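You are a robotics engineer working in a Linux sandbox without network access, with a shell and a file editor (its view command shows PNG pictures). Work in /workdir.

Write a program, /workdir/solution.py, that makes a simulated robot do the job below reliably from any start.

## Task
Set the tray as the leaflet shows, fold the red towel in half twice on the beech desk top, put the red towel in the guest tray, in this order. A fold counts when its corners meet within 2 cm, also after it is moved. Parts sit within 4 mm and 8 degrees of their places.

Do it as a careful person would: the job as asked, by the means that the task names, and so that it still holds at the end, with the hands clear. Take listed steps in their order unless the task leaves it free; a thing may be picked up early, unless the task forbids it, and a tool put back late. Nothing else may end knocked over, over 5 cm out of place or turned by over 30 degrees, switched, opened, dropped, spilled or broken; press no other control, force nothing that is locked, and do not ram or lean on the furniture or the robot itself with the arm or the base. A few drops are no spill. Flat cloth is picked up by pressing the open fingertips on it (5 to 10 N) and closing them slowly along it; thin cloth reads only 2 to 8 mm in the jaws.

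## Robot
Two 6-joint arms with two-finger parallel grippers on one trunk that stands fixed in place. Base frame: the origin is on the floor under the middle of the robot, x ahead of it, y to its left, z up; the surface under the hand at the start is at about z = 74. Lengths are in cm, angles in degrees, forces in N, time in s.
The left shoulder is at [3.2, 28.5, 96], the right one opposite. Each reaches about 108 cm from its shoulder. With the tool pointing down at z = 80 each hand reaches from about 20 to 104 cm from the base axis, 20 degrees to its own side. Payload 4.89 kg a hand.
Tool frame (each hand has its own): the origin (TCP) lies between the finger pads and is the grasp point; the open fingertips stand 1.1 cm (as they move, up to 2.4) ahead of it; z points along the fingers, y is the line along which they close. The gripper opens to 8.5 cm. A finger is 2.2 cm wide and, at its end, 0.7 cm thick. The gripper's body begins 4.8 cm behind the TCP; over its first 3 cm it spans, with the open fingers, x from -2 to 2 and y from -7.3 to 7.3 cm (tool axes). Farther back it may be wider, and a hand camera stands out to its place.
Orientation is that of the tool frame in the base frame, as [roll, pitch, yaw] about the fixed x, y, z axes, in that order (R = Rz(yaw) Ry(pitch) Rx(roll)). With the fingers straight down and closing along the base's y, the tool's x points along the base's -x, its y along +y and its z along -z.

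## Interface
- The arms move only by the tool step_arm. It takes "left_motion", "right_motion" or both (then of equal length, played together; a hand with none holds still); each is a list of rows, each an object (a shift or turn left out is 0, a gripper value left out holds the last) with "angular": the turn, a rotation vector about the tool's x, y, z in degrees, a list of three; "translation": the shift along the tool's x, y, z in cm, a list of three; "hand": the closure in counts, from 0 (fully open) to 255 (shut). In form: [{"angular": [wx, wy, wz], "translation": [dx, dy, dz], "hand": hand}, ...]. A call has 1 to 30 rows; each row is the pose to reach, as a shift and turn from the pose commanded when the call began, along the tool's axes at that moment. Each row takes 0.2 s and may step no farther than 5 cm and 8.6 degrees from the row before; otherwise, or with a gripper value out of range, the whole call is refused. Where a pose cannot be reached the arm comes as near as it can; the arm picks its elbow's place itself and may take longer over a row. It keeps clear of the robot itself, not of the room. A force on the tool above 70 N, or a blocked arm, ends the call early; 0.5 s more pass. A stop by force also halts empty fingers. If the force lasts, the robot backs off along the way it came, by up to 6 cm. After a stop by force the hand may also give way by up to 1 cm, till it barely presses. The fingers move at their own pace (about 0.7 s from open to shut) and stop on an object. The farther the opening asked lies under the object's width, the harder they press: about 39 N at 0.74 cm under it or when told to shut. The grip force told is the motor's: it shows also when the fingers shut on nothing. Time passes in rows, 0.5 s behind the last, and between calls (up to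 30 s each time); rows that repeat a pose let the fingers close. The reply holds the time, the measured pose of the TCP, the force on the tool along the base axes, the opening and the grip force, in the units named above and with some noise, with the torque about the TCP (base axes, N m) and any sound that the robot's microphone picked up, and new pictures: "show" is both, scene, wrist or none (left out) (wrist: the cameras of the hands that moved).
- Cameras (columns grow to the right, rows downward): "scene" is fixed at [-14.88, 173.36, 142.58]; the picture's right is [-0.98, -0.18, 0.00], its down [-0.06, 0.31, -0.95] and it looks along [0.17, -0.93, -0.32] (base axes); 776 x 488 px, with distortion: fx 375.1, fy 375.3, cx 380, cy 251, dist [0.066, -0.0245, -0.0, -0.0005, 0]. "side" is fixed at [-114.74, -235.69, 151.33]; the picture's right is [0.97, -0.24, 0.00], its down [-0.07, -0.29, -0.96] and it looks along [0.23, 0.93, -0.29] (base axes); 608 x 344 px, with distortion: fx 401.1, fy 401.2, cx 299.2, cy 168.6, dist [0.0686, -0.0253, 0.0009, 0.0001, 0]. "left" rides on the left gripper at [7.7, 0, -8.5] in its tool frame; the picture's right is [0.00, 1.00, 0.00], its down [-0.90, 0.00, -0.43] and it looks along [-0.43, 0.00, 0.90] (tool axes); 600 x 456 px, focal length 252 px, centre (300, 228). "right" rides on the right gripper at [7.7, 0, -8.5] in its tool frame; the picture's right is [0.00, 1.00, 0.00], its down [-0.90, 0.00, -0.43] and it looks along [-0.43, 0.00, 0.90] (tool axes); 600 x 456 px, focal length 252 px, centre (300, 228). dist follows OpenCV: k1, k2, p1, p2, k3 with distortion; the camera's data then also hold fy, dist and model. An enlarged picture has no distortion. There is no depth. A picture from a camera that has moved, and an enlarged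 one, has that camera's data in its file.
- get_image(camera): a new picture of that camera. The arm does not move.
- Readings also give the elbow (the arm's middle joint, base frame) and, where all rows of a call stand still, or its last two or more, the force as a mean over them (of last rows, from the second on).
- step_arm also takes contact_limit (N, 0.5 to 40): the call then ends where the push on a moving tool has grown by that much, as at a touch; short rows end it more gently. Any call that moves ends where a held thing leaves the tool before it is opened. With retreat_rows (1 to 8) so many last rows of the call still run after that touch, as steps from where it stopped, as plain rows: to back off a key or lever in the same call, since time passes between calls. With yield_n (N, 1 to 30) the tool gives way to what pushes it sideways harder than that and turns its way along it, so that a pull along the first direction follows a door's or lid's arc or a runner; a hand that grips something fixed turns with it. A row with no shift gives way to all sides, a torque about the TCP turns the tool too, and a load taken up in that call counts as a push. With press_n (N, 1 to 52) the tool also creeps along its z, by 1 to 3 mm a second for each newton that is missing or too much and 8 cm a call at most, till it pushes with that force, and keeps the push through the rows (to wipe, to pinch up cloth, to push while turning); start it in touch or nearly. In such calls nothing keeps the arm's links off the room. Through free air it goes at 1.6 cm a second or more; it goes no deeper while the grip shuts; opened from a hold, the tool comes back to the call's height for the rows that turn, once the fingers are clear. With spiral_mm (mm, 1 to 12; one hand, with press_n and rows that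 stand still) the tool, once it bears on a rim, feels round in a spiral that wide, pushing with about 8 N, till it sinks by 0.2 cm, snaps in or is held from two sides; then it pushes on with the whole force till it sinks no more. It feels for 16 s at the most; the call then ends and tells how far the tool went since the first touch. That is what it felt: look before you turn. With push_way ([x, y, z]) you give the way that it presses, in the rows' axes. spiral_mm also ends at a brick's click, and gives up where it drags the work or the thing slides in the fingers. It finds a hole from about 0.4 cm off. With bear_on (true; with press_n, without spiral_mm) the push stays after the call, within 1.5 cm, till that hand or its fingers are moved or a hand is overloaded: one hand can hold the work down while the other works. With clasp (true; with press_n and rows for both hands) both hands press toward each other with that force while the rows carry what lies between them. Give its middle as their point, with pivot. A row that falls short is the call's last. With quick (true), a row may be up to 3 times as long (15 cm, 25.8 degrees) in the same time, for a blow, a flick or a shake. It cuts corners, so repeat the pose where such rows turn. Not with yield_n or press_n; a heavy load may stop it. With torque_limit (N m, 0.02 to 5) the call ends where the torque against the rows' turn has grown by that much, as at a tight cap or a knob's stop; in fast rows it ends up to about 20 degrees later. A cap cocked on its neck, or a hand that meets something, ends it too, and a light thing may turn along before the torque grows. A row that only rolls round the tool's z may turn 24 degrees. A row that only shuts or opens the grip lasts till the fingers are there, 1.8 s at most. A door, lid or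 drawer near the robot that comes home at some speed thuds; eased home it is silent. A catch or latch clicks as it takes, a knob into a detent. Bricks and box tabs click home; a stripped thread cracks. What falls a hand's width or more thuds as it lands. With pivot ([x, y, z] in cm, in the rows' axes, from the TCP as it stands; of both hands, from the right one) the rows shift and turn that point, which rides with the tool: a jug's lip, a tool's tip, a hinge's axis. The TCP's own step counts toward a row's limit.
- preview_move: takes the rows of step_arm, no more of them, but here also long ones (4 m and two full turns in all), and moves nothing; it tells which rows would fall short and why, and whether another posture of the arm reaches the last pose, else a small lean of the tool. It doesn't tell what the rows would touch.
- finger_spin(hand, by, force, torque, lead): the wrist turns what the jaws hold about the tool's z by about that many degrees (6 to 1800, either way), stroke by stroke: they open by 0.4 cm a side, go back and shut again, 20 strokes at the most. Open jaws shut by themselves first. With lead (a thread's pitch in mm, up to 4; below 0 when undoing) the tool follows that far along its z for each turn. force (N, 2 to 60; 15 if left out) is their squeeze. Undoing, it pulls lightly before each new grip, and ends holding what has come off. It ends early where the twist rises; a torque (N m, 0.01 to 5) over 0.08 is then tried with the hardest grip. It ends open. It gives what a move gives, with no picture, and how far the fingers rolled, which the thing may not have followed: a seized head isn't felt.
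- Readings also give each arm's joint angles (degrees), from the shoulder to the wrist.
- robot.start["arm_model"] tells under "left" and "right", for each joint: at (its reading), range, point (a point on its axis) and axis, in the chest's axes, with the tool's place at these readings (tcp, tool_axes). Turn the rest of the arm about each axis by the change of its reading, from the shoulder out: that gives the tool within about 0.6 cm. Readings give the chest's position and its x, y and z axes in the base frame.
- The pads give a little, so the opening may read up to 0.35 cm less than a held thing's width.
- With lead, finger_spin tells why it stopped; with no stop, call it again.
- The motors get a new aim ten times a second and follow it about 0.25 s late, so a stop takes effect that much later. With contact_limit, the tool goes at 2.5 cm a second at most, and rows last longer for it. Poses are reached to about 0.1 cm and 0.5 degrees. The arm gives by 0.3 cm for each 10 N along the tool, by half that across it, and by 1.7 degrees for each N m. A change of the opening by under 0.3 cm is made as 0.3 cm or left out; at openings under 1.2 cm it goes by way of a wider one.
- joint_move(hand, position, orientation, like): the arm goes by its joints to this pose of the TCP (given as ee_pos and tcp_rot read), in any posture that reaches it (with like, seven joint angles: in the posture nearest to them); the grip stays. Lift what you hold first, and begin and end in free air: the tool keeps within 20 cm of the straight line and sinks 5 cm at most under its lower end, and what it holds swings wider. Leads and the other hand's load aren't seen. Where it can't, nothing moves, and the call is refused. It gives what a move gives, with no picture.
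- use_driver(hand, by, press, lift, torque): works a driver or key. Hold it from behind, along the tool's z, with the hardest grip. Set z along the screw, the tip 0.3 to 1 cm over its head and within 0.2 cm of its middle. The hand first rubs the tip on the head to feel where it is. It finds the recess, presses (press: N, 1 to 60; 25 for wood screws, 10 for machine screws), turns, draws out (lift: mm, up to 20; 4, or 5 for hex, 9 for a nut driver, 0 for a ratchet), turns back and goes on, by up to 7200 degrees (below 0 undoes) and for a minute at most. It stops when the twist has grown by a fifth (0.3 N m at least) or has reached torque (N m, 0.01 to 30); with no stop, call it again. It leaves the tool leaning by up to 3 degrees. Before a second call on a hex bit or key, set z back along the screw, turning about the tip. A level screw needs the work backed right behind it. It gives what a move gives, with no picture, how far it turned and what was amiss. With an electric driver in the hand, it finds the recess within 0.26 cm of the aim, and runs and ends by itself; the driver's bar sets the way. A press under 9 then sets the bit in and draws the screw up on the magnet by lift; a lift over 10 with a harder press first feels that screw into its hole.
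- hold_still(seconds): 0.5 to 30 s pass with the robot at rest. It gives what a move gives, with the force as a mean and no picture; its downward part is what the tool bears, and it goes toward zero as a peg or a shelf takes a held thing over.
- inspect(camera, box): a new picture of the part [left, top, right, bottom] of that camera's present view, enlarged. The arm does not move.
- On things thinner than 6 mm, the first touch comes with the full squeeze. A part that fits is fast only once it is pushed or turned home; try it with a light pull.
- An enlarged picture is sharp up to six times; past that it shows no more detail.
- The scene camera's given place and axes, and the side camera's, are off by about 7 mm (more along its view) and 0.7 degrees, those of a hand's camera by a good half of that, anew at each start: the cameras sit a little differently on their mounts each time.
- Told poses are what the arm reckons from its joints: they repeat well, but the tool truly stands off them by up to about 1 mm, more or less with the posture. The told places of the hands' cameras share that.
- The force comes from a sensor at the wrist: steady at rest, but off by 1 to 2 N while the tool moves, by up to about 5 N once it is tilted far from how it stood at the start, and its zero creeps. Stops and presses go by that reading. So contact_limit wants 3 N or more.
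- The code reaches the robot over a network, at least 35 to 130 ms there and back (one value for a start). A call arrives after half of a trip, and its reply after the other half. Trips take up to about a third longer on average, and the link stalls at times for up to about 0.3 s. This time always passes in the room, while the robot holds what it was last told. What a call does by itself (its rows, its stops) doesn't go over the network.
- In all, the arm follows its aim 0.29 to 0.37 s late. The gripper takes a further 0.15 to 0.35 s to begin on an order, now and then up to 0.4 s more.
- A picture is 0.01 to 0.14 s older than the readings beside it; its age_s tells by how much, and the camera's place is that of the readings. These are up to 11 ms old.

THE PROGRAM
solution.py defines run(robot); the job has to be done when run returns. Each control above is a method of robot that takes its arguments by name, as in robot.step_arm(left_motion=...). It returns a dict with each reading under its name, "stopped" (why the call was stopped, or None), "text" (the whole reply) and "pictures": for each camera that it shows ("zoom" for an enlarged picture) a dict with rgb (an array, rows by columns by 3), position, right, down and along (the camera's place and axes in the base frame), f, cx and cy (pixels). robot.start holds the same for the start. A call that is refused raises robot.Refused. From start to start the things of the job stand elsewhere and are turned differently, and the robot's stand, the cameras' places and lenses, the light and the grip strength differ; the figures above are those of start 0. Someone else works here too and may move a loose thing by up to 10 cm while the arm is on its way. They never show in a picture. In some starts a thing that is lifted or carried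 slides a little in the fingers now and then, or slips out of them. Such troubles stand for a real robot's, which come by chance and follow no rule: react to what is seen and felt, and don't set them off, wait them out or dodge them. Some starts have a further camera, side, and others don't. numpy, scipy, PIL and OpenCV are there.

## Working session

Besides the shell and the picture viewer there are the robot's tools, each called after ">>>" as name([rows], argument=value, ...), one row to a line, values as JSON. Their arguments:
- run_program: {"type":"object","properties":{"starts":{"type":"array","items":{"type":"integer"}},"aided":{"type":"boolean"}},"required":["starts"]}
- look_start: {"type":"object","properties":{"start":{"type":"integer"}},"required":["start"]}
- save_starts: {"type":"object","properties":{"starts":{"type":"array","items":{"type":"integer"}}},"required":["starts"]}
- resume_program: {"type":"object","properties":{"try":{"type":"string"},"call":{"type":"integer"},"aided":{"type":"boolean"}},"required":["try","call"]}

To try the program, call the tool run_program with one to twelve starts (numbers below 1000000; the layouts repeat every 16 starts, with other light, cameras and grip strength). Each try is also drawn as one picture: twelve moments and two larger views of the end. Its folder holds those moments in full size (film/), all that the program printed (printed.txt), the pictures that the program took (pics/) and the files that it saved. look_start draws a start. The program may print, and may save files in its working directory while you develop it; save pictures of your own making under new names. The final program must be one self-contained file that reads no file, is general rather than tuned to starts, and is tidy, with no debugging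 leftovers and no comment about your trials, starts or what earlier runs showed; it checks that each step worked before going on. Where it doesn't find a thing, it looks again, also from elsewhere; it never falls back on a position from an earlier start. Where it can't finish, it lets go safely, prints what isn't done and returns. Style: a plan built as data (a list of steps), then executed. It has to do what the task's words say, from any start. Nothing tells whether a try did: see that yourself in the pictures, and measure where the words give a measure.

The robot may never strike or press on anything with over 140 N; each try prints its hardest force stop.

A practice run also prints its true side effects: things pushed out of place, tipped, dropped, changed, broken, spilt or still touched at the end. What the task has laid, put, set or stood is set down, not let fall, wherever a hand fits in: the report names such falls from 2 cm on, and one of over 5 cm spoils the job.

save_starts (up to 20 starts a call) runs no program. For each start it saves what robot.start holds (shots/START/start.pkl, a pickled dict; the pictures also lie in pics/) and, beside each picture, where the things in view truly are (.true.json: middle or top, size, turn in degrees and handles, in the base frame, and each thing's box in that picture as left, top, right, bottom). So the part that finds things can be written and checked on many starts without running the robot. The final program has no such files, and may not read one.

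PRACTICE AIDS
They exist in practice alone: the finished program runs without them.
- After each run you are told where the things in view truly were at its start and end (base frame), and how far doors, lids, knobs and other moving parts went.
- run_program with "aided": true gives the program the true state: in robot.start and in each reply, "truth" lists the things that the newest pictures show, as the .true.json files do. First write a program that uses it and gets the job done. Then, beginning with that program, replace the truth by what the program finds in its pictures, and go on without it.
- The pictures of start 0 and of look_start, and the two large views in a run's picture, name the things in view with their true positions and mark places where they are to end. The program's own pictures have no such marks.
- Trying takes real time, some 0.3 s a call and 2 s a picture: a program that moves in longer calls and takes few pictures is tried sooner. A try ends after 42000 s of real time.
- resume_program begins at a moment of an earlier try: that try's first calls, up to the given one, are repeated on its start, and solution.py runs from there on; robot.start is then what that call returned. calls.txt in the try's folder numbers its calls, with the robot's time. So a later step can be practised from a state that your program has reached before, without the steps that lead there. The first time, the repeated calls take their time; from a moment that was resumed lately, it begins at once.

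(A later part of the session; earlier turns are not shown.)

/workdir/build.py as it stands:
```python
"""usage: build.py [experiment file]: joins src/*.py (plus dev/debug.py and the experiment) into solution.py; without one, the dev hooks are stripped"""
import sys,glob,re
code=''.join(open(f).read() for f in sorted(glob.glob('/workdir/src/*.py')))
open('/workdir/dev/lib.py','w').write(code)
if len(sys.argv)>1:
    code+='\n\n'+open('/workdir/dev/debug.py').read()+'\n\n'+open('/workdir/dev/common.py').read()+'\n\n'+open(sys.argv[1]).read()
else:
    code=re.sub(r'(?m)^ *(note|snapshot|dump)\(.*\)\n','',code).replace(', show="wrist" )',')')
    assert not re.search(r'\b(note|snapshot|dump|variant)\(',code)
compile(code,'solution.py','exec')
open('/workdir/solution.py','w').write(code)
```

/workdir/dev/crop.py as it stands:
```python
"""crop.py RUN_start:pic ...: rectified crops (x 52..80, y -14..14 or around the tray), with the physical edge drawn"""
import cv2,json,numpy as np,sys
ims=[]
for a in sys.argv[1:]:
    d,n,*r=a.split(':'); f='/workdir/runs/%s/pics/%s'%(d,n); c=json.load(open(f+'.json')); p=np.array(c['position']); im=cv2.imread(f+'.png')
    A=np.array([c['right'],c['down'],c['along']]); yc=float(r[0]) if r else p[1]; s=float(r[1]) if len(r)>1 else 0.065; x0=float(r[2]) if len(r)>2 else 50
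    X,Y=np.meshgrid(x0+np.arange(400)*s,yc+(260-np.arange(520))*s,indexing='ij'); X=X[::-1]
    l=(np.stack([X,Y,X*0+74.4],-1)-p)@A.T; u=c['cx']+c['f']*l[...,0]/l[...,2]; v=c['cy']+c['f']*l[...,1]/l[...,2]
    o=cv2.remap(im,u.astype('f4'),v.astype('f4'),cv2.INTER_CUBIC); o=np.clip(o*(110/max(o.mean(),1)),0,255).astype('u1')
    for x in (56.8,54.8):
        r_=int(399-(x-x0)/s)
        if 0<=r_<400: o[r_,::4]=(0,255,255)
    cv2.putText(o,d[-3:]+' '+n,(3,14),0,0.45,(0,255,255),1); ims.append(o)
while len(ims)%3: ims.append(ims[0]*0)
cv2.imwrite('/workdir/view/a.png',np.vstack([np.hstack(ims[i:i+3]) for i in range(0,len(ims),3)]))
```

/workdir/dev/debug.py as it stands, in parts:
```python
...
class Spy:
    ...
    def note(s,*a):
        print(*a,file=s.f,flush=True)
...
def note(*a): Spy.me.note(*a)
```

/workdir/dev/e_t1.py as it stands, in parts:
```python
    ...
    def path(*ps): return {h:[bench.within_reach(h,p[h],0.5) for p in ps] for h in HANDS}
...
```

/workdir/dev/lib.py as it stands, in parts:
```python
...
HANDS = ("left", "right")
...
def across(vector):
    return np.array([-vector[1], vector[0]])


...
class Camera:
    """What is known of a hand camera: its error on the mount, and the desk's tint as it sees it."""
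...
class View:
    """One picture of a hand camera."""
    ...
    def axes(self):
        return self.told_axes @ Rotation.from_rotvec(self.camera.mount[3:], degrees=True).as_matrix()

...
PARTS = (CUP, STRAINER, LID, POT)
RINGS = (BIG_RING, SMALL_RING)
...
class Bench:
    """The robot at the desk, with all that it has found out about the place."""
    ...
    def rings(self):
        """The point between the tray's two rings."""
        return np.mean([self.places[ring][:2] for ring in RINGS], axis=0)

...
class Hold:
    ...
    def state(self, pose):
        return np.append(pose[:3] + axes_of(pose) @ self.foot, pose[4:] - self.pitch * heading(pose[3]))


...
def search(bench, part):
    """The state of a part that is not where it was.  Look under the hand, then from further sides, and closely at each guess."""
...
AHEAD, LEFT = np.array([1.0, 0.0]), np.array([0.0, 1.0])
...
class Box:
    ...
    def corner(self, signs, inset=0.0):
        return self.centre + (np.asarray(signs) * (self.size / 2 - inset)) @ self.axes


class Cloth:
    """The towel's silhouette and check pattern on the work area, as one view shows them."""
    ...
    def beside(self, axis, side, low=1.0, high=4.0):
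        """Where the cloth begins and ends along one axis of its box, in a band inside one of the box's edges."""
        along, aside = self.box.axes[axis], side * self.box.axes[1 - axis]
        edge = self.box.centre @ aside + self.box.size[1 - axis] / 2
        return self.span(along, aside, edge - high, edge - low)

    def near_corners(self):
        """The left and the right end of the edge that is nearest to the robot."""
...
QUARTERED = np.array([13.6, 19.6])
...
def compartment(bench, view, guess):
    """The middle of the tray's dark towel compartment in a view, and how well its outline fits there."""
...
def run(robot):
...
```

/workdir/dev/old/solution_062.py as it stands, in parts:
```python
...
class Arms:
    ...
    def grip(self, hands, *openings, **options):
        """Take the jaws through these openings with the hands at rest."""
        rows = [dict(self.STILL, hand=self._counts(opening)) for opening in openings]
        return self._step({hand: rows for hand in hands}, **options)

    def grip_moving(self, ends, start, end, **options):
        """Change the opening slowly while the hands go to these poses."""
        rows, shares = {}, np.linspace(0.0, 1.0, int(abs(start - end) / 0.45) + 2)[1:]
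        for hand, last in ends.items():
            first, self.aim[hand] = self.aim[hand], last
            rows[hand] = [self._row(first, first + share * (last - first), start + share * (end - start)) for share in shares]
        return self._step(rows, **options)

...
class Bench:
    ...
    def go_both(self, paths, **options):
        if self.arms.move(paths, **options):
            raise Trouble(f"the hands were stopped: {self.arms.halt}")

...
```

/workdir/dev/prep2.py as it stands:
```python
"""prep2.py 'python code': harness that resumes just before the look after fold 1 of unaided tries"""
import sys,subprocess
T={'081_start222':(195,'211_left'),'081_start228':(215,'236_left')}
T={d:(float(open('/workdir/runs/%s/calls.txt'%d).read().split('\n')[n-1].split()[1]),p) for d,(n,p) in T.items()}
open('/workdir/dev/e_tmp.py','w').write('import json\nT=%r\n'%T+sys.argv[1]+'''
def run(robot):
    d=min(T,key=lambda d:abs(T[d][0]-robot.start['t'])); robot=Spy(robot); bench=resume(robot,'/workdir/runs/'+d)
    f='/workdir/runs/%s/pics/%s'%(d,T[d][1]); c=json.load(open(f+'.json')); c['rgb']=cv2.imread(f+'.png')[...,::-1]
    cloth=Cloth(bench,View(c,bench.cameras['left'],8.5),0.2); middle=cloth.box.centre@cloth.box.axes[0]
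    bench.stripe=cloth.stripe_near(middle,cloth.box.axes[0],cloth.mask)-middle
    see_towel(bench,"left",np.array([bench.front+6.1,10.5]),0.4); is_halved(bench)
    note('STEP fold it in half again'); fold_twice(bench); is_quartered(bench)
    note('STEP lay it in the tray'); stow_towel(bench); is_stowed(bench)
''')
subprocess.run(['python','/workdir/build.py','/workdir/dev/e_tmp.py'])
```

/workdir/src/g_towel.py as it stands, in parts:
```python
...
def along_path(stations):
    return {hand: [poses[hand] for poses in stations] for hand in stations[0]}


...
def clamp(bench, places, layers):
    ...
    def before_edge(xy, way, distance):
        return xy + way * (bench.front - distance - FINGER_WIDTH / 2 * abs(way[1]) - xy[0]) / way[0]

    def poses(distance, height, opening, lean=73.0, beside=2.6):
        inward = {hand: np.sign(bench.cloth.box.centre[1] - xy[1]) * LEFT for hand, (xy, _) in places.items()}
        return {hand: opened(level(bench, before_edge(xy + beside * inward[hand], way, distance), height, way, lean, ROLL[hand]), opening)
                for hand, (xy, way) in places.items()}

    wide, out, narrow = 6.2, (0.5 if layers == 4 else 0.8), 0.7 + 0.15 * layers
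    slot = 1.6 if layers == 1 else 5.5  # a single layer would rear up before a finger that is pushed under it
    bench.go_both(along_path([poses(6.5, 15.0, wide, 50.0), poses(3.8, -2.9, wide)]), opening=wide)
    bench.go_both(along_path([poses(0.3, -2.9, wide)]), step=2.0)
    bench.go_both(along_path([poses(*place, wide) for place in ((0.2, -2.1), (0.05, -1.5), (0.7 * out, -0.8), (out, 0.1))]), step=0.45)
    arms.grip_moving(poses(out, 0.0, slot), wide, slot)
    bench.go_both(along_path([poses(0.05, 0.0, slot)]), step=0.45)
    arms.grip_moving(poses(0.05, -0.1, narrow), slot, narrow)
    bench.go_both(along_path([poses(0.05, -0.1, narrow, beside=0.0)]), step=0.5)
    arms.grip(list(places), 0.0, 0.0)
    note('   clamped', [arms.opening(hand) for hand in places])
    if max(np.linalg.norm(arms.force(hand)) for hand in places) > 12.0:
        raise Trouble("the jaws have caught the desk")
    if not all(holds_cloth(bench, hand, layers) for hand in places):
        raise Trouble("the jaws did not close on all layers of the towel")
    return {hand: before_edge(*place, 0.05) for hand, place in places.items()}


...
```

```bash
cd /workdir && cat src/f_cloth.py; cat dev/mkstate.py; grep -h "folded? share 0.2" runs/06[35]_*/log.txt | head -60
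```

```text
# ---------------------------------------------------------------- seeing the towel

TOWEL_LONG, TOWEL_SHORT = 39.3, 27.5
CHECK = 4.42  # from one stripe of the towel to the next
AHEAD, LEFT = np.array([1.0, 0.0]), np.array([0.0, 1.0])
CORNERS = np.array([[-1.0, 1.0], [-1.0, -1.0], [1.0, -1.0], [1.0, 1.0]])  # the near ones first


def disc(radius):
    ticks = np.arange(-round(radius / CELL), round(radius / CELL) + 1) * CELL
    return np.hypot(*np.meshgrid(ticks, ticks)) <= radius + 0.05


def within(xy, radius):
    return np.linalg.norm(GRID - xy[:2], axis=-1) < radius


@dataclass
class Corner:
    """A point of the silhouette that juts out, the way into the cloth from it, and its angle."""

    tip: np.ndarray
    inward: np.ndarray
    angle: float


@dataclass
class Box:
    """The rectangle that the silhouette fills best."""

    centre: np.ndarray
    axes: np.ndarray  # the directions of its sides: away from the robot, and to the left
    size: np.ndarray

    @property
    def skew(self):
        return bearing(self.axes[0])

    def corner(self, signs, inset=0.0):
        return self.centre + (np.asarray(signs) * (self.size / 2 - inset)) @ self.axes


class Cloth:
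    """The towel's silhouette and check pattern on the work area, as one view shows them."""

    def __init__(self, bench, view, height=0.3):
        grid = plane(WORK_X, WORK_Y, bench.desk + height)
        pixels, rings = view.project(grid), bench.rings()
        crockery = (GRID[..., 0] > rings[0] - 4.5) & (GRID[..., 1] < rings[1] + 11.0)
        self.view, self.seen = view, view.sees(grid)
        red = ndimage.binary_opening(self.seen & ~crockery & (sample(view.colour("towel"), pixels) > 0.5), disc(0.4))
        bright = sample(view.tone[..., 0], pixels)
        pale = (sample(view.colour("pale"), pixels) > 0.5) & (bright > np.sum(bright[red]) / max(red.sum(), 1) - 0.5)
        cloth = red | pale & self.seen & ndimage.binary_dilation(red, disc(1.0)) & (GRID[..., 0] > bench.front + 0.5)
        patches, _ = ndimage.label(ndimage.binary_fill_holes(ndimage.binary_closing(cloth, disc(0.75))))
        self.mask = patches == 1 + np.argmax(np.bincount(patches.ravel(), minlength=2)[1:])
        self.points = GRID[self.mask]
        self.share = len(self.points) * CELL ** 2 / (TOWEL_LONG * TOWEL_SHORT)
        self.pattern = sample(view.chroma()[..., 0], pixels)

    def is_whole(self):
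        return self.share > 0.08 and self.seen[ndimage.binary_dilation(self.mask, iterations=2)].all()

    def corner_at(self, tip, radius=5.0):
        near = self.mask & within(tip, radius)
        return Corner(tip, unit(GRID[near].mean(axis=0) - tip), 360.0 * near.sum() / disc(radius).sum())

    def corners(self, radius=3.5):
        kernel = disc(radius).astype(np.float32)
        cover = cv2.filter2D(self.mask.astype(np.float32), -1, kernel / kernel.sum())
        cover[~self.mask] = 1.0
        tips = (cover == ndimage.minimum_filter(cover, size=int(6.0 / CELL))) & (cover < 0.42)
        return [self.corner_at(tip) for tip in GRID[tips]]

    def weave(self, xy, radius):
        """The direction of the uppermost stripes around a point, up to a quarter turn, and how evenly they run (0 to 1)."""
        slope = ndimage.sobel(self.pattern, 0) + 1j * ndimage.sobel(self.pattern, 1)
        slope = slope[ndimage.binary_erosion(self.mask, iterations=2) & within(xy, radius)]
        power = np.abs(slope) ** 2 + 1e-6
        mean = np.sum(slope ** 4 / power) / (power.sum() + 1e-6)
        return np.angle(mean, deg=True) / 4, abs(mean)

    def span(self, along, aside, low, high):
        """Where the cloth begins and ends along a direction, over a band of places across it."""
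        position, offset = self.points @ along, self.points @ aside
        lines = [position[np.abs(offset - middle) < 0.3] for middle in np.arange(low, high, 0.25)]
        ends = [(line.min(), line.max()) for line in lines if len(line)]
        if not ends:
            raise Trouble("the towel is out of shape")
        return np.median(ends, axis=0)

    @cached_property
    def box(self):
        angle, _ = self.weave(self.points.mean(axis=0), 25.0)
        axes = np.array([heading(angle), heading(angle + 90.0)])
        spans = np.array([self.span(along, aside, *np.percentile(self.points @ aside, (10, 90)))
                          for along, aside in (axes, axes[::-1])])
        return Box(spans.mean(axis=1) @ axes, axes, spans[:, 1] - spans[:, 0])

    def beside(self, axis, side, low=1.0, high=4.0):
        """Where the cloth begins and ends along one axis of its box, in a band inside one of the box's edges."""
        along, aside = self.box.axes[axis], side * self.box.axes[1 - axis]
        edge = self.box.centre @ aside + self.box.size[1 - axis] / 2
        return self.span(along, aside, edge - high, edge - low)

    def near_corners(self):
        """The left and the right end of the edge that is nearest to the robot."""
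        tips = [self.points[np.argmax(self.points @ (-1.0, SIDE[hand]))] for hand in HANDS]
        away, corners = -across(unit(tips[0] - tips[1])), []
        for hand, tip in zip(HANDS, tips):
            outward = SIDE[hand] * across(away)
            near = self.span(away, outward, tip @ outward - 3.0, tip @ outward - 0.5)[0]
            corners.append(near * away + self.span(outward, away, near + 0.5, near + 3.0)[1] * outward)
        return corners

    def box_corner(self, signs):
        """A corner of the spread towel as it ought to lie, judged from the edges beside it."""
        edges = np.array([self.beside(axis, signs[1 - axis], 3.5, 7.0)[int(signs[axis] > 0)] for axis in (0, 1)])
        return Corner(edges @ self.box.axes, -unit(signs @ self.box.axes), 90.0)

    def beyond(self, corner):
        """How far the silhouette reaches out beyond such a corner."""
        return np.max((corner.tip - self.points) @ corner.inward)

    def stripe_near(self, position, along, region):
        """Where the stripe nearest to this position along a direction runs, judged from a region of the cloth."""
        region = region & ndimage.binary_erosion(self.mask & self.seen, iterations=2)
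        if region.sum() * CELL ** 2 < 10.0:
            raise Trouble("the towel's stripes are not to be seen")
        phase = 2 * np.pi * (GRID[region] @ along - position) / CHECK
        waves = np.column_stack([wave(order * phase) for order in (1, 2, 0) for wave in (np.cos, np.sin)])
        return position + CHECK * bearing(-np.linalg.lstsq(waves, self.pattern[region], rcond=None)[0]) / 360.0

    def stripes_along(self, start, end):
        """How plainly unbroken stripes run beside this line, as they do beside an edge that lies uppermost."""
        along = unit(end - start)
        inward = across(along) * np.sign((self.points.mean(axis=0) - start) @ across(along))
        way, depth = (GRID - start) @ along, (GRID - start) @ inward
        band = ndimage.binary_erosion(self.mask, iterations=2) & (way > 2.0) & (way < gap(start, end) - 9.0) & (np.abs(depth - 3.5) < 3.5)
        if band.sum() * CELL ** 2 < 60.0:
            return 0.0
        values = (self.pattern[band] - self.pattern[band].mean()) / self.pattern[band].std()
        return max(abs(np.mean(values * np.exp(2j * np.pi * (depth + slope * way)[band] / period)))
                   for period in np.arange(3.6, 4.9, 0.2) for slope in np.linspace(-0.08, 0.08, 9))

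    def neatness(self, corner):
        return self.weave(corner.tip + 3.5 * corner.inward, 3.5)[1]

    def free_edge(self):
        """The left and the right corner of a long edge that lies uppermost across the desk, or None."""
        choices = []
        for first, second in itertools.permutations(self.corners(), 2):
            length = gap(first.tip, second.tip)
            if 32.0 < length < 42.0 and abs(first.tip[1] - second.tip[1]) > 0.6 * length and self.neatness(first) > 0.38:
                stripes = self.stripes_along(first.tip, second.tip)
                score = stripes + 0.5 * (self.neatness(first) + self.neatness(second)) - 0.015 * abs(length - TOWEL_LONG)
                score += 0.15 * (self.share > 0.75 and first.tip[0] > self.box.centre[0])
                if stripes > 0.27:
                    choices.append((score - 0.004 * max(second.angle - 100.0, 0.0), first, second))
        if choices:
            return sorted(max(choices, key=lambda choice: choice[0])[1:], key=lambda corner: -corner.tip[1])
"""mkstate.py RUN_start..: state.pkl for an unaided try, from its survey pictures"""
import sys,glob,json,os,cv2,pickle,numpy as np
sys.path.insert(0,'/workdir/dev')
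import lib; from lib import *
for d in sys.argv[1:]:
    d='/workdir/runs/'+d; cams={h:Camera() for h in HANDS}; views=[]
    for f in sorted(glob.glob(d+'/pics/0[01]*.png')):
        n,h=os.path.basename(f)[:-4].split('_')
        if h not in HANDS or not 1<=int(n)<=16: continue
        c=json.load(open(f[:-4]+'.json')); c['rgb']=cv2.imread(f)[...,::-1]; views.append(View(c,cams[h],8.5))
    for v in views[:2]: v.learn_tint(74.0)
    places=find_things(views,74.0); calibrate(views,places)
    st=dict(desk=74.0,places={s.name:p for s,p in places.items()},cams={h:(c.mount,c.tint) for h,c in cams.items()},wood=bare_wood(views[:2],74.0),front=front_edge(views[:2],74.0))
    print(d,len(views),st['front'],{k:v.round(1) for k,v in st['places'].items()},[c.mount.round(2) for c in cams.values()])
    pickle.dump(st,open(d+'/state.pkl','wb'))
   folded? share 0.250 [61.5  0.2] [14. 19.] -0.4 [14.3 13.8 19.3 18.9] even 0.66
   folded? share 0.259 [ 74.1 -41.5] [19.1 14.3] 2.7 [19.6 18.7 14.8 13.8] even 0.61
   folded? share 0.254 [61.4  0.5] [13.9 19.4] 1.4 [14.2 13.9 19.4 19.1] even 0.63
   folded? share 0.266 [ 74.3 -36.1] [19.3 14.3] 2.0 [19.7 19.  14.7 14.5] even 0.60
   folded? share 0.255 [61.5  0.5] [13.9 19.4] 0.5 [14.  13.7 19.2 19.3] even 0.64
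   folded? share 0.271 [ 74.3 -40.3] [20.  14.2] 3.7 [20.2 19.9 14.6 14.1] even 0.60
   folded? share 0.243 [66.6  0.7] [13.4 19.2] 3.1 [13.7 13.1 19.3 19. ] even 0.65
   folded? share 0.249 [ 78.9 -31.6] [18.8 13.8] -0.3 [19.8 17.9 14.2 14.5] even 0.57
   folded? share 0.246 [61.5  1. ] [13.6 19.3] 2.3 [13.7 13.5 19.4 19.1] even 0.67
   folded? share 0.251 [ 73.8 -41.3] [19.  14.1] 2.1 [19.7 18.  14.2 13.9] even 0.61
   folded? share 0.242 [61.3  0.7] [13.5 19.1] 1.9 [13.5 13.5 19.2 19.1] even 0.66
   folded? share 0.256 [ 74.2 -45.8] [19.1 14. ] 0.5 [19.8 18.7 14.2 14. ] even 0.61
   folded? share 0.253 [61.3  0.4] [13.7 19.7] 1.8 [13.6 13.7 19.6 19.3] even 0.64
   folded? share 0.262 [ 74.8 -36.1] [19.6 14.1] 1.8 [20.1 18.9 14.4 14.1] even 0.60
   folded? share 0.253 [60.5 -0.1] [14.1 19.4] -1.5 [14.  14.5 19.5 18.8] even 0.64
   folded? share 0.272 [ 74.5 -40.6] [20.  14.3] 2.5 [20.1 19.8 14.6 14.1] even 0.61
   folded? share 0.240 [60.7  1.1] [13.4 19.1] 3.4 [13.5 13.6 19.3 18.8] even 0.66
   folded? share 0.257 [ 73.6 -41.3] [19.7 14. ] -0.1 [19.8 19.1 14.  13.7] even 0.60
   folded? share 0.253 [61.   0.9] [13.9 19.2] 1.8 [14.  13.8 19.2 19.4] even 0.60
   folded? share 0.282 [ 73.4 -40.6] [20.2 14.4] 0.7 [20.2 20.  14.7 14.8] even 0.56
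   folded? share 0.251 [65.9  0.2] [13.8 19.3] 1.6 [14.2 13.8 19.3 19.2] even 0.63
   folded? share 0.267 [ 79.8 -41. ] [19.5 14.5] 2.7 [20.2 18.8 14.9 14.4] even 0.59
   folded? share 0.244 [61.2  0.3] [13.6 19.2] 1.0 [13.8 13.3 19.  19. ] even 0.62
   folded? share 0.266 [ 73.9 -36. ] [19.9 14.1] 2.4 [20.1 19.5 14.3 14.2] even 0.60
   folded? share 0.256 [61.3  1. ] [14.  19.4] 2.2 [14.  13.9 19.5 19.5] even 0.65
   folded? share 0.259 [ 74.7 -36.1] [19.6 14.3] 0.7 [20.  18.2 14.5 14.9] even 0.59
   folded? share 0.242 [66.4  0.3] [13.5 19.2] 2.9 [13.9 13.2 19.  19.1] even 0.62
   folded? share 0.260 [ 79.5 -31.1] [19.7 13.9] 2.9 [20.1 19.3 14.4 13.8] even 0.58
   folded? share 0.244 [61.3  0.8] [13.4 19.3] 3.3 [13.5 13.5 19.2 19.1] even 0.67
   folded? share 0.257 [ 74.2 -40.6] [19.4 13.8] 2.2 [20.  18.9 14.3 13.9] even 0.62
   folded? share 0.241 [61.8  0.8] [13.5 19.2] 3.0 [13.7 13.3 19.1 19. ] even 0.66
   folded? share 0.253 [ 74.4 -46.2] [19.1 14. ] 0.6 [19.7 18.5 14.3 13.5] even 0.62
   folded? share 0.247 [61.4  1.1] [13.5 19.3] 1.1 [13.5 13.8 19.3 19. ] even 0.66
   folded? share 0.255 [ 74. -36.] [19.5 14. ] 2.4 [19.8 18.3 14.1 13.9] even 0.61
   folded? share 0.256 [60.8  1.1] [14.1 19.2] 1.4 [14.  14.7 19.3 19.4] even 0.59
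   folded? share 0.277 [ 74.  -40.6] [19.9 14.7] 1.4 [19.8 19.9 14.5 15. ] even 0.61
   folded? share 0.258 [61.1 -0.7] [13.9 20.1] -4.4 [13.3 13.9 20.7 19.6] even 0.63
   folded? share 0.268 [ 74.4 -40.7] [19.8 14.5] -0.0 [19.8 20.  14.3 14. ] even 0.62
   folded? share 0.256 [61.2  0.6] [14.  19.4] 2.6 [14.3 14.  19.5 19.1] even 0.63
   folded? share 0.263 [ 74.5 -36.5] [19.1 14.6] 2.1 [19.7 18.3 14.9 14.7] even 0.57
   folded? share 0.242 [61.3  0.6] [13.4 19.2] 3.1 [13.7 13.2 19.  19.1] even 0.64
   folded? share 0.249 [ 73.9 -36. ] [19.2 13.8] 2.3 [19.8 18.2 14.  13.8] even 0.61
   folded? share 0.252 [61.6  0.6] [13.9 19.5] 2.7 [14.  13.6 19.5 19.1] even 0.65
   folded? share 0.252 [ 74.  -41.5] [18.6 14.5] -1.8 [19.5 17.3 14.8 14.6] even 0.55
   folded? share 0.243 [61.1  0.7] [13.4 19.3] 2.2 [13.5 13.4 19.2 19.1] even 0.63
   folded? share 0.261 [ 73.8 -40.9] [19.6 14. ] 3.8 [19.9 19.4 14.3 13.8] even 0.60
   folded? share 0.238 [59.8  0.1] [13.3 19.2] 4.8 [13.3 13.7 19.2 19. ] even 0.60
   folded? share 0.265 [ 73.7 -41.7] [19.3 14.7] -4.8 [19.3 18.8 14.9 15.2] even 0.58
```

```bash
cd /workdir && python - <<'E'
import glob,re,numpy as np
for f in sorted(glob.glob('runs/06[35]_*/log.txt')+glob.glob('runs/07[2-49]_*/log.txt')+glob.glob('runs/08[0-3]_*/log.txt')):
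    L=open(f).read().split('\n')
    idx=[i for i,l in enumerate(L) if 'fold it in half again' in l]
    if not idx: continue
    i=idx[-1]; T=None; out=[]; n=0; sc=[]
    seg=[]
    for l in L[i:]:
        if 'lay it in the tray' in l: break
        seg.append(l)
    # towel states keyed by the preceding call
    states=[]; cur=None
    for l in seg:
        if l.startswith('#') and 'step_arm' in l: states.append([l,cur])
        m=re.search(r'towel (\[\[.*\]\])',l)
        if m: cur=np.array(eval(m.group(1))); states[-1][1]=cur
        if 'scooped' in l: sc.append((len(states),l.split()[-1]))
    if not sc: continue
    k=sc[-1][0]
    first=[s[1] for s in states if s[1] is not None][0]
    low=np.argsort(first[:,1])[:2]; top=np.argsort(first[:,1])[2:]
    s=''
    for l,c in [states[k-1]]+states[k:]:
        if c is None: continue
        s+=' %.1f,%.1f'%tuple(c[low].mean(0)[:2]-first[low].mean(0)[:2])
    F=re.findall(r'F\[([^]]*)\]',states[k+1][0]); g=re.findall(r' g(\d+)',states[k+1][0])
    fo=[l for l in seg if 'folded?' in l]
    print(f[5:17],len(sc),sc[-1][1],'|',s,'| T',F[-1].split(',')[0],g,fo[-1][22:55] if fo else '')
E
```

```text
063_start172 1 0.44 |  0.0,0.0 0.1,0.2 0.1,0.1 0.1,0.1 0.1,0.1 0.1,0.1 0.0,0.1 0.0,0.1 | T 11.6 ['26', '41']  [61.5  0.2] [14. 19.] -0.4 [14.3
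063_start173 1 0.76 |  0.0,0.0 0.2,0.1 0.2,-0.1 0.2,-0.1 0.2,-0.1 0.2,-0.1 0.1,-0.1 0.1,-0.1 | T 10.5 ['23', '37']  [61.4  0.5] [13.9 19.4] 1.4 [14.
063_start174 1 0.45 |  0.0,0.0 0.3,0.0 0.3,-0.1 0.3,-0.1 0.3,-0.1 0.3,-0.1 0.3,-0.1 0.3,-0.1 | T 3.7 ['32', '32']  [61.5  0.5] [13.9 19.4] 0.5 [14.
063_start175 1 0.6 |  0.0,0.0 0.1,-0.1 0.1,-0.2 0.1,-0.2 0.1,-0.2 0.1,-0.2 0.1,-0.2 0.1,-0.2 | T 11.2 ['19', '26']  [66.6  0.7] [13.4 19.2] 3.1 [13.
063_start176 1 0.59 |  0.0,0.0 0.5,0.0 0.5,-0.1 0.5,-0.1 0.5,-0.1 0.5,-0.1 0.5,-0.2 0.5,-0.2 | T 23.2 ['31', '45']  [61.5  1. ] [13.6 19.3] 2.3 [13.
063_start177 1 0.47 |  0.0,0.0 0.2,0.1 0.2,-0.1 0.2,-0.1 0.2,-0.1 0.2,-0.1 0.2,-0.1 0.2,-0.1 | T 21.6 ['31', '31']  [61.3  0.7] [13.5 19.1] 1.9 [13.
063_start178 1 0.61 |  0.0,0.0 0.4,-0.0 0.4,-0.2 0.4,-0.2 0.4,-0.2 0.4,-0.2 0.4,-0.3 0.4,-0.3 | T 16.9 ['22', '25']  [61.3  0.4] [13.7 19.7] 1.8 [13.
063_start179 1 0.48 |  0.0,0.0 0.5,0.0 0.8,-0.2 0.8,-0.2 0.8,-0.2 0.8,-0.2 0.2,-0.2 0.2,-0.2 | T 10.0 ['36', '35']  [60.5 -0.1] [14.1 19.4] -1.5 [14
063_start180 1 1.15 |  0.0,0.0 0.3,-0.2 0.3,-0.5 0.3,-0.5 0.3,-0.5 0.3,-0.5 0.3,-0.6 0.3,-0.6 | T 10.2 ['23', '24']  [60.7  1.1] [13.4 19.1] 3.4 [13.
063_start181 1 0.64 |  0.0,0.0 0.2,-0.1 0.3,-0.3 0.3,-0.3 0.3,-0.3 0.3,-0.3 0.2,-0.5 0.2,-0.5 | T 15.5 ['20', '42']  [61.   0.9] [13.9 19.2] 1.8 [14.
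063_start182 1 0.89 |  0.0,0.0 0.5,0.1 0.6,-0.1 0.6,-0.1 0.6,-0.1 0.6,-0.1 0.1,0.1 0.1,0.1 | T 13.2 ['28', '28']  [65.9  0.2] [13.8 19.3] 1.6 [14.
063_start183 1 0.47 |  0.0,0.0 0.4,0.0 0.5,-0.2 0.5,-0.2 0.5,-0.2 0.5,-0.2 0.5,-0.2 0.5,-0.2 | T 19.2 ['41', '41']  [61.2  0.3] [13.6 19.2] 1.0 [13.
065_start189 3 0.4 |  0.1,0.5 0.1,0.5 0.1,0.5 0.1,0.5 0.1,0.5 0.1,0.5 0.2,0.1 0.2,0.1 | T 5.8 ['37', '38']  [61.3  1. ] [14.  19.4] 2.2 [14.
065_start191 1 0.58 |  0.0,0.0 0.0,0.0 0.0,0.0 0.0,0.0 0.0,0.0 0.0,0.0 0.2,-0.4 0.2,-0.4 | T 11.7 ['28', '39']  [66.4  0.3] [13.5 19.2] 2.9 [13.
065_start192 1 0.65 |  0.0,0.0 0.0,0.0 0.0,0.0 0.0,0.0 0.0,0.0 0.0,0.0 0.1,-0.2 0.1,-0.2 | T 20.5 ['17', '44']  [61.3  0.8] [13.4 19.3] 3.3 [13.
065_start193 1 0.57 |  0.0,0.0 0.0,0.0 0.0,0.0 0.0,0.0 0.0,0.0 0.0,0.0 0.4,-0.2 0.4,-0.2 | T 11.3 ['20', '26']  [61.8  0.8] [13.5 19.2] 3.0 [13.
065_start194 1 0.36 |  0.0,0.0 0.0,0.0 0.0,0.0 0.0,0.0 0.0,0.0 0.0,0.0 0.4,-0.2 0.4,-0.2 | T 6.1 ['40', '40']  [61.4  1.1] [13.5 19.3] 1.1 [13.
065_start195 2 0.41 |  0.2,0.3 0.2,0.3 0.2,0.3 0.2,0.3 0.2,0.3 0.2,0.3 0.2,-0.4 0.2,-0.4 | T 4.5 ['30', '29']  [60.8  1.1] [14.1 19.2] 1.4 [14.
065_start196 1 0.36 |  0.0,0.0 0.0,0.0 0.0,0.0 0.0,0.0 0.0,0.0 0.0,0.0 0.2,0.5 0.2,0.5 | T 7.0 ['20', '20']  [61.1 -0.7] [13.9 20.1] -4.4 [13
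065_start199 1 1.23 |  0.0,0.0 0.0,0.0 0.0,0.0 0.0,0.0 0.0,0.0 0.0,0.0 0.5,-0.2 0.5,-0.2 | T 6.5 ['21', '24']  [61.2  0.6] [14.  19.4] 2.6 [14.
065_start200 1 0.64 |  0.0,0.0 0.0,0.0 0.0,0.0 0.0,0.0 0.0,0.0 0.0,0.0 0.2,-0.3 0.2,-0.3 | T 9.2 ['10', '25']  [61.3  0.6] [13.4 19.2] 3.1 [13.
065_start201 1 0.75 |  0.0,0.0 0.0,0.0 0.0,0.0 0.0,0.0 0.0,0.0 0.0,0.0 0.2,0.2 0.2,0.2 | T 13.4 ['27', '27']  [61.6  0.6] [13.9 19.5] 2.7 [14.
065_start202 1 0.97 |  0.0,0.0 0.0,0.0 0.0,0.0 0.0,0.0 0.0,0.0 0.0,0.0 0.3,-0.1 0.3,-0.1 | T 19.4 ['38', '44']  [61.1  0.7] [13.4 19.3] 2.2 [13.
065_start204 3 0.32 |  0.0,0.5 0.0,0.5 0.0,0.5 0.0,0.5 0.0,0.5 0.0,0.5 0.2,-1.0 0.2,-1.0 | T 4.5 ['6', '33']  [59.8  0.1] [13.3 19.2] 4.8 [13.
072_start196 1 0.96 |  0.0,0.0 0.0,0.0 0.0,0.0 0.0,0.0 0.0,0.0 0.0,0.0 0.2,1.0 0.2,1.0 | T 5.7 ['19', '20']  [61.9 -0.3] [13.2 19.7] -2.9 [13
073_start194 1 1.04 |  0.0,0.0 0.0,0.0 0.0,0.0 0.0,0.0 0.0,0.0 0.0,0.0 0.3,-0.2 0.3,-0.2 | T 5.7 ['18', '40']  [61.6  0.8] [13.4 19.4] 1.9 [13.
074_start204 3 0.29 |  0.1,0.7 0.1,0.7 0.1,0.7 0.1,0.7 0.1,0.7 0.1,0.7 0.3,-0.9 0.3,-0.9 | T 2.5 ['9', '34']  [60.   0.2] [13.4 19.1] 5.1 [13.
079_start209 1 0.48 |  0.0,0.0 0.0,0.0 0.0,0.0 0.0,0.0 0.0,0.0 0.0,0.0 -0.0,-0.5 -0.0,-0.5 | T 6.2 ['29', '45']  [61.3  0.2] [13.9 19.4] 2.0 [14.
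080_start213 1 1.08 |  0.0,0.0 0.0,0.0 0.0,0.0 0.0,0.0 0.0,0.0 0.0,0.0 0.3,0.0 0.3,0.0 | T 4.3 ['18', '6']  [61.5  0.9] [13.5 19.4] 1.8 [13.
082_start228 1 0.39 |  0.1,0.6 0.2,0.5 0.1,0.3 0.0,0.4 0.0,0.4 0.0,0.4 0.1,0.4 0.1,0.4 | T 7.6 ['7', '14']  [61.4  1. ] [13.3 19. ] 0.9 [13.
083_start228 1 0.44 |  0.1,0.7 0.2,0.4 0.2,0.2 0.2,0.2 0.2,0.2 0.2,0.2 0.2,0.2 0.2,0.2 | T 9.4 ['9', '35']  [61.3  0.5] [13.2 18.6] 2.0 [13.
```

```bash
cd /workdir && cat runs/081_start217/printed.txt; python - <<'E'
import glob,json,numpy as np,os
for f in sorted(glob.glob('/workdir/runs/081_start217/pics/*right.json')):
    c=json.load(open(f)); p=np.array(c['position'])
    if p[1]<-25 and p[0]>75 and p[2]>115 and int(os.path.basename(f)[:3])>70: print(os.path.basename(f),p.round(1))
E
```

```text
once more: the sugar pot is not between the fingers
setback in 'spread the towel out': the hands were stopped: stopped in row 3 (right hand): the held thing left the tool; the commanded pose is now the measured one
setback in 'smooth its corners': the jaws did not close on all layers of the towel
setback in 'smooth its corners': the jaws did not close on all layers of the towel
setback in 'lay it in the tray': the towel does not lie as it should
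setback in 'lay it in the tray': the towel does not lie as it should
```

```bash
cd /workdir && python - <<'E'
import glob,json,numpy as np,os
for f in sorted(glob.glob('/workdir/runs/081_start217/pics/*right.json')):
    c=json.load(open(f)); p=np.array(c['position'])
    if p[1]<-20 and p[2]>115 and int(os.path.basename(f)[:3])>70: print(os.path.basename(f),p.round(1))
E
```

```text
296_right.json [ 65.9 -40.4 120.2]
302_right.json [ 63.7 -41.1 120.3]
306_right.json [ 67.3 -32.1 120.3]
447_right.json [ 66.2 -40.3 120.3]
452_right.json [ 63.4 -40.8 120.2]
456_right.json [ 67.3 -32.1 120.2]
599_right.json [ 66.3 -40.6 120.3]
```

```bash
cd /workdir && python dev/crop.py 081_start217:296_right:-40:0.075:58 081_start217:447_right:-40:0.075:58 081_start217:599_right:-40:0.075:58 && ls runs/081_start217/pics | sed -n '/^28[0-9]\|^29[0-9]\|^43[5-9]\|^44[0-9]/p' | tr '\n' ' '
```

```text
281_left.json 281_left.png 281_right.json 281_right.png 296_left.json 296_left.png 296_right.json 296_right.png 447_left.json 447_left.png 447_right.json 447_right.png 
```

View /workdir/view/a.png

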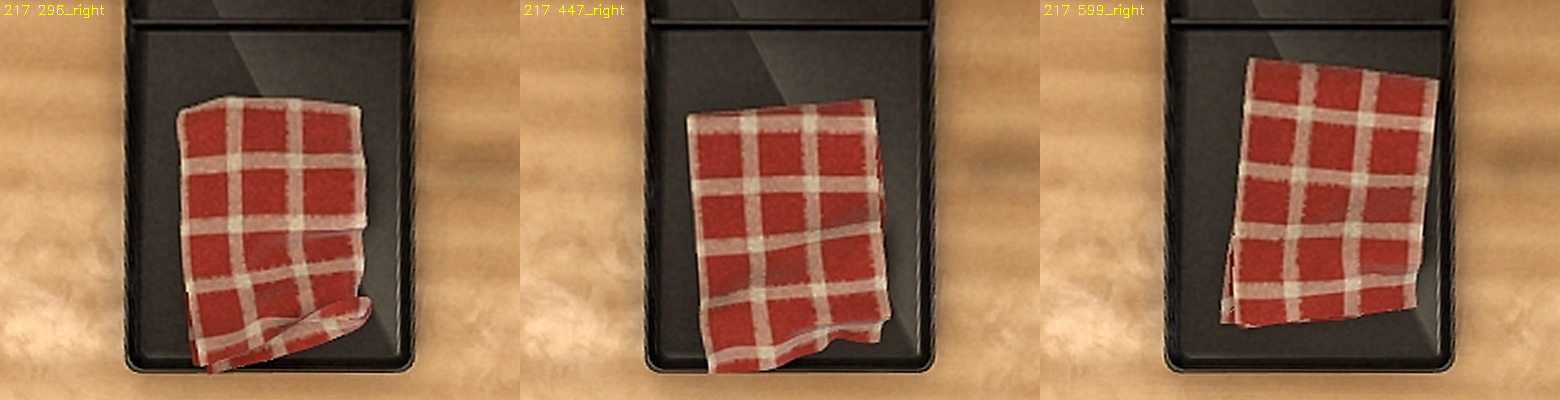

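```bash
cd /workdir && python build.py dev/e_all.py >/dev/null; python build.py; python dev/mkstate.py 081_start217 | cut -c1-300; ls runs/081_start217/pics | grep png | awk -F_ '$1>270' | tr '\n' ' '; python - <<'E'
import sys,json,cv2,pickle,numpy as np,glob,os,types
sys.path.insert(0,'/workdir/dev')
import lib; from lib import *
lib.note=lambda *a: print(*a)
d='/workdir/runs/081_start217'; st=pickle.load(open(d+'/state.pkl','rb'))
b=Bench.__new__(Bench); b.desk=74.0; b.front=56.8; b.cameras={h:Camera() for h in HANDS}
for h,(m,t) in st['cams'].items(): b.cameras[h].mount=m; b.cameras[h].tint=t
b.places={s:st['places'][s.name] for s in PARTS+RINGS}
for f in sorted(glob.glob(d+'/pics/*_right.png')):
    n=int(os.path.basename(f)[:3]); c=json.load(open(f[:-4]+'.json'))
    if n<270 or c['position'][2]<119 or abs(c['position'][1])>15: continue
    c['rgb']=cv2.imread(f)[...,::-1]; cl=Cloth(b,View(c,b.cameras['right'],8.5),0.8)
    if not 0.2<cl.share<0.3: continue
    box=cl.box; tray,sc=compartment(b,cl.view,b.rings()-18.1*AHEAD)
    start=np.array([56.75,cl.near_corners()[1][1]+1.8]); lever=box.axes@(box.corner((1.0,-1.0),QUARTERED*0.5)-start)
    print(n,box.centre.round(1),box.size.round(1),round(box.skew,1),tray,round(sc,2),start,lever.round(1),(tray+across(lever)+(0.4,-1.2)).round(1))
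E
```

```text
/workdir/runs/081_start217 7 56.75 {'clay cup': array([ 91.5, -14.3,  74. ]), 'clay lid': array([77.9, -4.7, 74. ]), 'tea strainer': array([ 82.5, -15.2,  74. ]), 'sugar pot': array([ 77.1, -24.2,  74. ]), 'large ring': array([ 91.9, -45.1,  74.5]), 'small ring': array([ 91.9, -35.6,  74.5])} [array
281_left.png 281_right.png 296_left.png 296_right.png 302_left.png 302_right.png 303_left.png 303_right.png 304_left.png 304_right.png 305_left.png 305_right.png 306_left.png 306_right.png 308_right.png 316_left.png 316_right.png 318_left.png 324_right.png 327_left.png 327_right.png 328_left.png 335_right.png 336_right.png 347_left.png 347_right.png 348_left.png 348_right.png 359_left.png 359_right.png 363_left.png 363_right.png 364_left.png 364_right.png 383_left.png 383_right.png 384_left.png 385_left.png 385_right.png 389_left.png 389_right.png 402_left.png 402_right.png 406_left.png 406_right.png 416_left.png 422_left.png 432_left.png 432_right.png 447_left.png 447_right.png 452_left.png 452_right.png 453_left.png 453_right.png 454_left.png 454_right.png 455_left.png 455_right.png 456_left.png 456_right.png 458_right.png 467_left.png 467_right.png 468_left.png 474_right.png 475_right.png 487_left.png 487_right.png 488_left.png 494_right.png 495_right.png 507_left.png 507_right.png 508_left.png 508_right.png 519_left.png 519_right.png 520_left.png 520_right.png 539_left.png 539_right.png 540_left.png 541_left.png 541_right.png 546_left.png 546_right.png 559_left.png 559_right.png 561_left.png 561_right.png 565_left.png 565_right.png 574_left.png 585_left.png 585_right.png 599_left.png 599_right.png 281 [60.5  0.3] [12.9 19.2] 2.3 [ 73.5  -40.25] 0.78 [56.75       -7.83741815] [3.7 8.1] [ 65.8 -37.7]
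432 [61.2 -0.1] [13.6 18.5] -3.4 [ 73.75 -40.25] 0.78 [56.75       -7.62033533] [4.  8.3] [ 65.9 -37.5]
585 [61.7  0.5] [13.5 19.7] 2.6 [ 74.  -40.5] 0.81 [56.75       -8.08003356] [5.4 8.3] [ 66.1 -36.3]
```

```bash
cd /workdir && cat > dev/packs.py <<'E'
"""packs.py RUN_start..: the towel as seen after each fold in unaided tries"""
import sys,json,cv2,pickle,numpy as np,glob,os,subprocess
sys.path.insert(0,'/workdir/dev')
import lib; from lib import *
lib.note=lambda *a: None
for name in sys.argv[1:]:
    d='/workdir/runs/'+name
    if not os.path.exists(d+'/state.pkl'): subprocess.run(['python','/workdir/dev/mkstate.py',name],capture_output=True)
    st=pickle.load(open(d+'/state.pkl','rb'))
    b=Bench.__new__(Bench); b.desk=74.0; b.front=56.8 if st['front']<60 else 61.8; b.cameras={h:Camera() for h in HANDS}
    for h,(m,t) in st['cams'].items(): b.cameras[h].mount=m; b.cameras[h].tint=t
    b.places={s:st['places'][s.name] for s in PARTS+RINGS}
    out=[]
    for f in sorted(glob.glob(d+'/pics/*t.png'))[::-1]:
        n,h=os.path.basename(f)[:-4].split('_'); c=json.load(open(f[:-4]+'.json'))
        if int(n)<70 or c['position'][2]<119: continue
        c['rgb']=cv2.imread(f)[...,::-1]; cl=Cloth(b,View(c,b.cameras[h],8.5),(1.3,0.8,0.4)[len(out)])
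        box=cl.box
        far=[cl.beside(0,s,1.0,4.0)[1] for s in (1.0,-1.0)]; fx=[(np.array([x,box.centre@box.axes[1]+s*(box.size[1]/2-2.5)])@box.axes)[0]-b.front for x,s in zip(far,(1,-1))]
        out.append('%s %s c%s s%s k%.1f far %.1f %.1f'%(n,h[0],(box.centre-(b.front,0)).round(1),box.size.round(1),box.skew,*fx))
        if len(out)==3: break
    print(name[-3:],' | '.join(out[::-1]),flush=True)
E
python dev/packs.py $(cd runs; ls -d 081_* 075_*)
```

```text
205 167 l c[ 4.7 10.5] s[13.3 39.5] k0.8 far 11.0 11.5 | 188 r c[4.5 0.4] s[13.2 19.2] k3.1 far 10.7 11.4 | 202 r c[ 17.1 -35.8] s[19.7 14. ] k1.4 far 26.9 27.0
206 176 l c[ 4.7 10.9] s[13.7 39.3] k0.6 far 11.2 11.5 | 196 r c[4.5 1.3] s[13.8 19.5] k2.6 far 11.2 11.7 | 211 r c[ 17.  -41.1] s[20.  14.3] k-0.7 far 27.2 27.0
207 161 l c[ 4.7 10.6] s[13.4 39.2] k0.4 far 11.2 11.4 | 181 r c[4.3 0.5] s[13.5 19.3] k3.3 far 10.7 11.5 | 195 r c[ 17.4 -31.3] s[19.6 14. ] k2.5 far 27.0 27.2
208 225 l c[ 5.  10.9] s[13.3 39.3] k0.3 far 11.2 11.7 | 246 r c[4.3 0.6] s[13.4 19.3] k2.8 far 10.7 11.4 | 260 r c[ 17.6 -41.4] s[19.3 13.9] k1.2 far 27.2 27.0
209 214 l c[ 5.  10.3] s[13.7 39.5] k0.8 far 11.5 11.7 | 235 r c[ 5.2 -0.5] s[14.1 18.9] k0.8 far 12.2 12.2 | 249 r c[ 17.8 -46.6] s[19.2 14.2] k0.7 far 27.5 27.0
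210 160 l c[ 5.1 10.8] s[13.4 39.5] k1.7 far 11.1 12.2 | 182 r c[5.1 0.8] s[13.5 19.4] k2.9 far 11.6 12.2 | 197 r c[ 17.4 -36.3] s[19.5 13.9] k2.2 far 27.2 27.0
211 181 l c[ 5.  10.5] s[13.6 39.6] k-0.5 far 12.0 11.2 | 201 r c[4.7 0. ] s[13. 19.] k-0.1 far 11.4 11.2 | 216 r c[ 17.6 -41. ] s[19.8 14. ] k2.3 far 27.5 27.5
212 175 l c[ 4.9 11.4] s[13.4 39.3] k1.3 far 11.2 12.0 | 195 r c[4.8 1.5] s[13.4 19.3] k2.9 far 11.2 11.7 | 210 r c[ 17.2 -40.8] s[19.6 14. ] k1.0 far 26.9 27.0
213 272 l c[ 5.1 11.1] s[13.6 39.3] k-0.8 far 11.7 11.7 | 292 r c[4.8 0.2] s[13.8 18.9] k-4.0 far 12.1 11.4 | 306 r c[ 17.3 -41.1] s[19.7 14.5] k1.6 far 27.2 27.2
214 160 l c[ 5.  10.8] s[13.3 39.1] k1.3 far 11.0 12.0 | 180 r c[4.9 0.3] s[13.4 19. ] k3.3 far 11.2 12.2 | 195 r c[ 17.5 -41.4] s[19.5 13.8] k0.2 far 27.4 27.0
215 362 r c[5.2 0.5] s[13.5 19.4] k1.9 far 11.9 12.0 | 371 r c[5.2 0.5] s[13.5 19. ] k1.9 far 11.9 11.9 | 384 r c[ 17.  -36.1] s[19.8 14.3] k1.5 far 27.0 26.8
216 187 l c[ 4.8 10.5] s[13.6 39. ] k-0.6 far 11.7 11.4 | 223 r c[4.2 0.4] s[13.7 19.5] k3.0 far 10.9 11.2 | 237 r c[ 17.5 -36.1] s[19.5 14.2] k0.5 far 27.2 27.0
217 565 l c[ 4.8 10.5] s[13.5 39.6] k0.8 far 11.0 11.7 | 585 r c[4.9 0.5] s[13.5 19.7] k2.6 far 11.5 11.9 | 599 r c[ 17.2 -42.2] s[19.  13.9] k-3.2 far 27.2 26.1
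218 204 l c[ 5.1 10.9] s[13.5 39.2] k1.7 far 11.2 12.4 | 225 r c[4.9 1.1] s[13.5 19.2] k5.1 far 11.0 12.2 | 241 r c[ 16.7 -41. ] s[19.5 14. ] k0.3 far 26.5 26.2
219 213 l c[ 4.6 10.9] s[13.5 39.3] k0.8 far 10.9 11.7 | 235 r c[4.5 1.1] s[13.8 19.3] k1.6 far 11.2 11.5 | 250 r c[ 17.4 -36.4] s[20.  14.3] k-0.3 far 27.5 27.5
220 183 l c[ 5.  10.6] s[13.4 39.3] k0.2 far 11.7 11.7 | 204 r c[4.5 0.9] s[13.4 19.1] k2.1 far 10.9 11.5 | 219 r c[ 17.  -40.9] s[19.3 14.1] k4.1 far 26.4 26.9
221 207 l c[ 4.9 10.5] s[13.5 39.5] k-0.5 far 11.7 11.2 | 229 r c[ 4.3 -0. ] s[13.2 19. ] k0.7 far 11.0 11.0 | 245 r c[ 16.7 -36.4] s[19.9 14.1] k4.9 far 26.2 26.8
222 238 l c[ 5.1 11.2] s[13.2 39.7] k-2.1 far 11.5 11.7 | 267 r c[4.2 0.8] s[14.2 18.7] k-6.1 far 11.7 10.9 | 282 r c[ 16.4 -40.6] s[19.4 14.4] k3.7 far 25.8 26.3
223 180 l c[ 4.8 10.7] s[13.3 39.5] k0.2 far 11.5 11.4 | 202 r c[4.3 0.4] s[13.4 19. ] k3.4 far 10.7 11.2 | 217 r c[ 17.4 -30.9] s[19.6 13.8] k2.8 far 27.0 27.0
224 242 l c[ 4.8 10.3] s[13.2 39.5] k0.4 far 11.2 11.2 | 263 r c[4.4 0.3] s[13.7 19.3] k2.3 far 11.2 11.2 | 278 r c[ 17.5 -41. ] s[19.  14.5] k2.8 far 27.0 26.7
225 164 l c[ 5.  10.4] s[13.4 39.2] k0.3 far 11.2 11.9 | 199 r c[4.5 0.4] s[13.5 19.5] k4.3 far 10.7 11.7 | 215 r c[ 17.9 -45.9] s[19.7 14. ] k1.9 far 27.7 27.7
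226 209 l c[ 4.8 10.5] s[13.3 39.5] k0.1 far 11.5 11.4 | 243 r c[4.5 0.9] s[13.6 19.2] k0.9 far 11.2 11.5 | 259 r c[ 17.4 -35.9] s[19.  14.1] k3.8 far 26.5 27.2
227 159 l c[ 4.8 10.2] s[13.2 39.5] k0.2 far 11.5 11.2 | 181 r c[4.6 0.1] s[13.8 19.3] k-0.5 far 11.7 11.2 | 197 r c[ 17.2 -40.6] s[19.5 14.4] k1.8 far 27.0 27.0
228 260 l c[ 4.7 10.8] s[13.4 39.5] k0.4 far 11.2 11.7 | 282 r c[ 4.6 -0. ] s[13.2 18.5] k0.4 far 11.6 11.3 | 297 r c[ 16.7 -40.9] s[19.  14.2] k3.9 far 26.0 26.4
```

```bash
cd /workdir && python - <<'E'
p='src/g_towel.py'; s=open(p).read()
old=s[s.index('    wide, out, narrow = 6.2,'):s.index("    note('   clamped'")]
new='''    wide, out = 6.2, (0.5 if layers == 4 else 0.8)
    slot = 1.6 if layers == 1 else 5.5  # a single layer would rear up before a finger that is pushed under it
    narrow = {1: 0.85, 2: 1.2, 4: 3.0}[layers]  # the upper finger would drag a thick stack along
    bench.go_both(along_path([poses(6.5, 15.0, wide, 50.0), poses(3.8, -2.9, wide)]), opening=wide)
    bench.go_both(along_path([poses(0.3, -2.9, wide)]), step=2.0)
    bench.go_both(along_path([poses(*place, wide) for place in ((0.2, -2.1), (0.05, -1.5), (0.7 * out, -0.8), (out, 0.1))]), step=0.45)
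    arms.grip_moving(poses(out, 0.0, slot), wide, slot)
    bench.go_both(along_path([poses(0.05, 0.0, slot)]), step=0.45)
    arms.grip_moving(poses(0.05, -0.1, narrow), slot, narrow)
    bench.go_both(along_path([poses(0.05, -0.1, narrow, beside=0.0)]), step=0.5)
    if layers == 4:
        arms.grip_moving(poses(0.05, -0.1, 0.9, beside=0.0), narrow, 0.9)
    arms.grip(list(places), 0.0, 0.0)
'''
s=s.replace(old,new); open(p,'w').write(s)
E
grep -n "grip_moving(poses\|arms.grip(list" dev/old/solution_062.py; python dev/prep2.py '' && echo ok
```

```text
1295:    arms.grip_moving(poses(1.25, 0.0, slot), 5.5, slot)
1297:    arms.grip_moving(poses(0.5, -0.1, 1.3), slot, 1.3)
1298:    arms.grip(list(places), 1.3, 0.0)
1309:    bench.arms.grip_moving(poses, 0.9, 3.5)
ok
```

>>> resume_program(try="081_start228", call=215, aided=true)

```text
start 228: the program ran to its end; ended at 652 s after 38 calls; force stops 0; side effects: none; picture: runs/084_start228/film.png
truly, at the start (base frame, cm): clay cup middle [89.7, -16.5, 77.6], turned 9.0 degrees; tea strainer middle [76.1, -21.8, 76.4], turned -131.0 degrees; clay lid middle [64.5, -9.8, 75.5], turned 168.0 degrees; sugar pot middle [78.2, -13.1, 76.8], turned -149.0 degrees; red towel middle [78.2, 17.1, 75.7], its own corners [[71.7, 15.3, 74.1], [76.5, 7.4, 74.1], [88.9, 26.3, 74.1], [73.6, 33.4, 74.1]], 36% lying open; beech desk top top [87.8, -6.0, 74.0], turned -90.0 degrees; guest tray top [74.0, -40.5, 74.5], turned -90.0 degrees; guest tray middle [79.6, -40.5, 75.0], turned -90.0 degrees
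truly, at the end (base frame, cm): clay cup middle [92.1, -45.1, 78.1], turned 15.0 degrees; tea strainer middle [92.1, -45.1, 80.1], turned -130.0 degrees; clay lid middle [92.1, -45.1, 83.4], turned 168.0 degrees; sugar pot middle [92.0, -35.7, 77.3], turned -144.0 degrees; red towel middle [73.9, -40.2, 75.2], its own corners [[64.1, -34.0, 74.9], [64.2, -34.1, 74.6], [64.2, -34.5, 75.6], [64.2, -34.6, 75.4]], 25% lying open; beech desk top top [87.8, -6.0, 74.0], turned -90.0 degrees; guest tray top [74.0, -40.6, 74.5], turned -90.0 degrees; guest tray middle [79.6, -40.6, 75.0], turned -90.0 degrees
```

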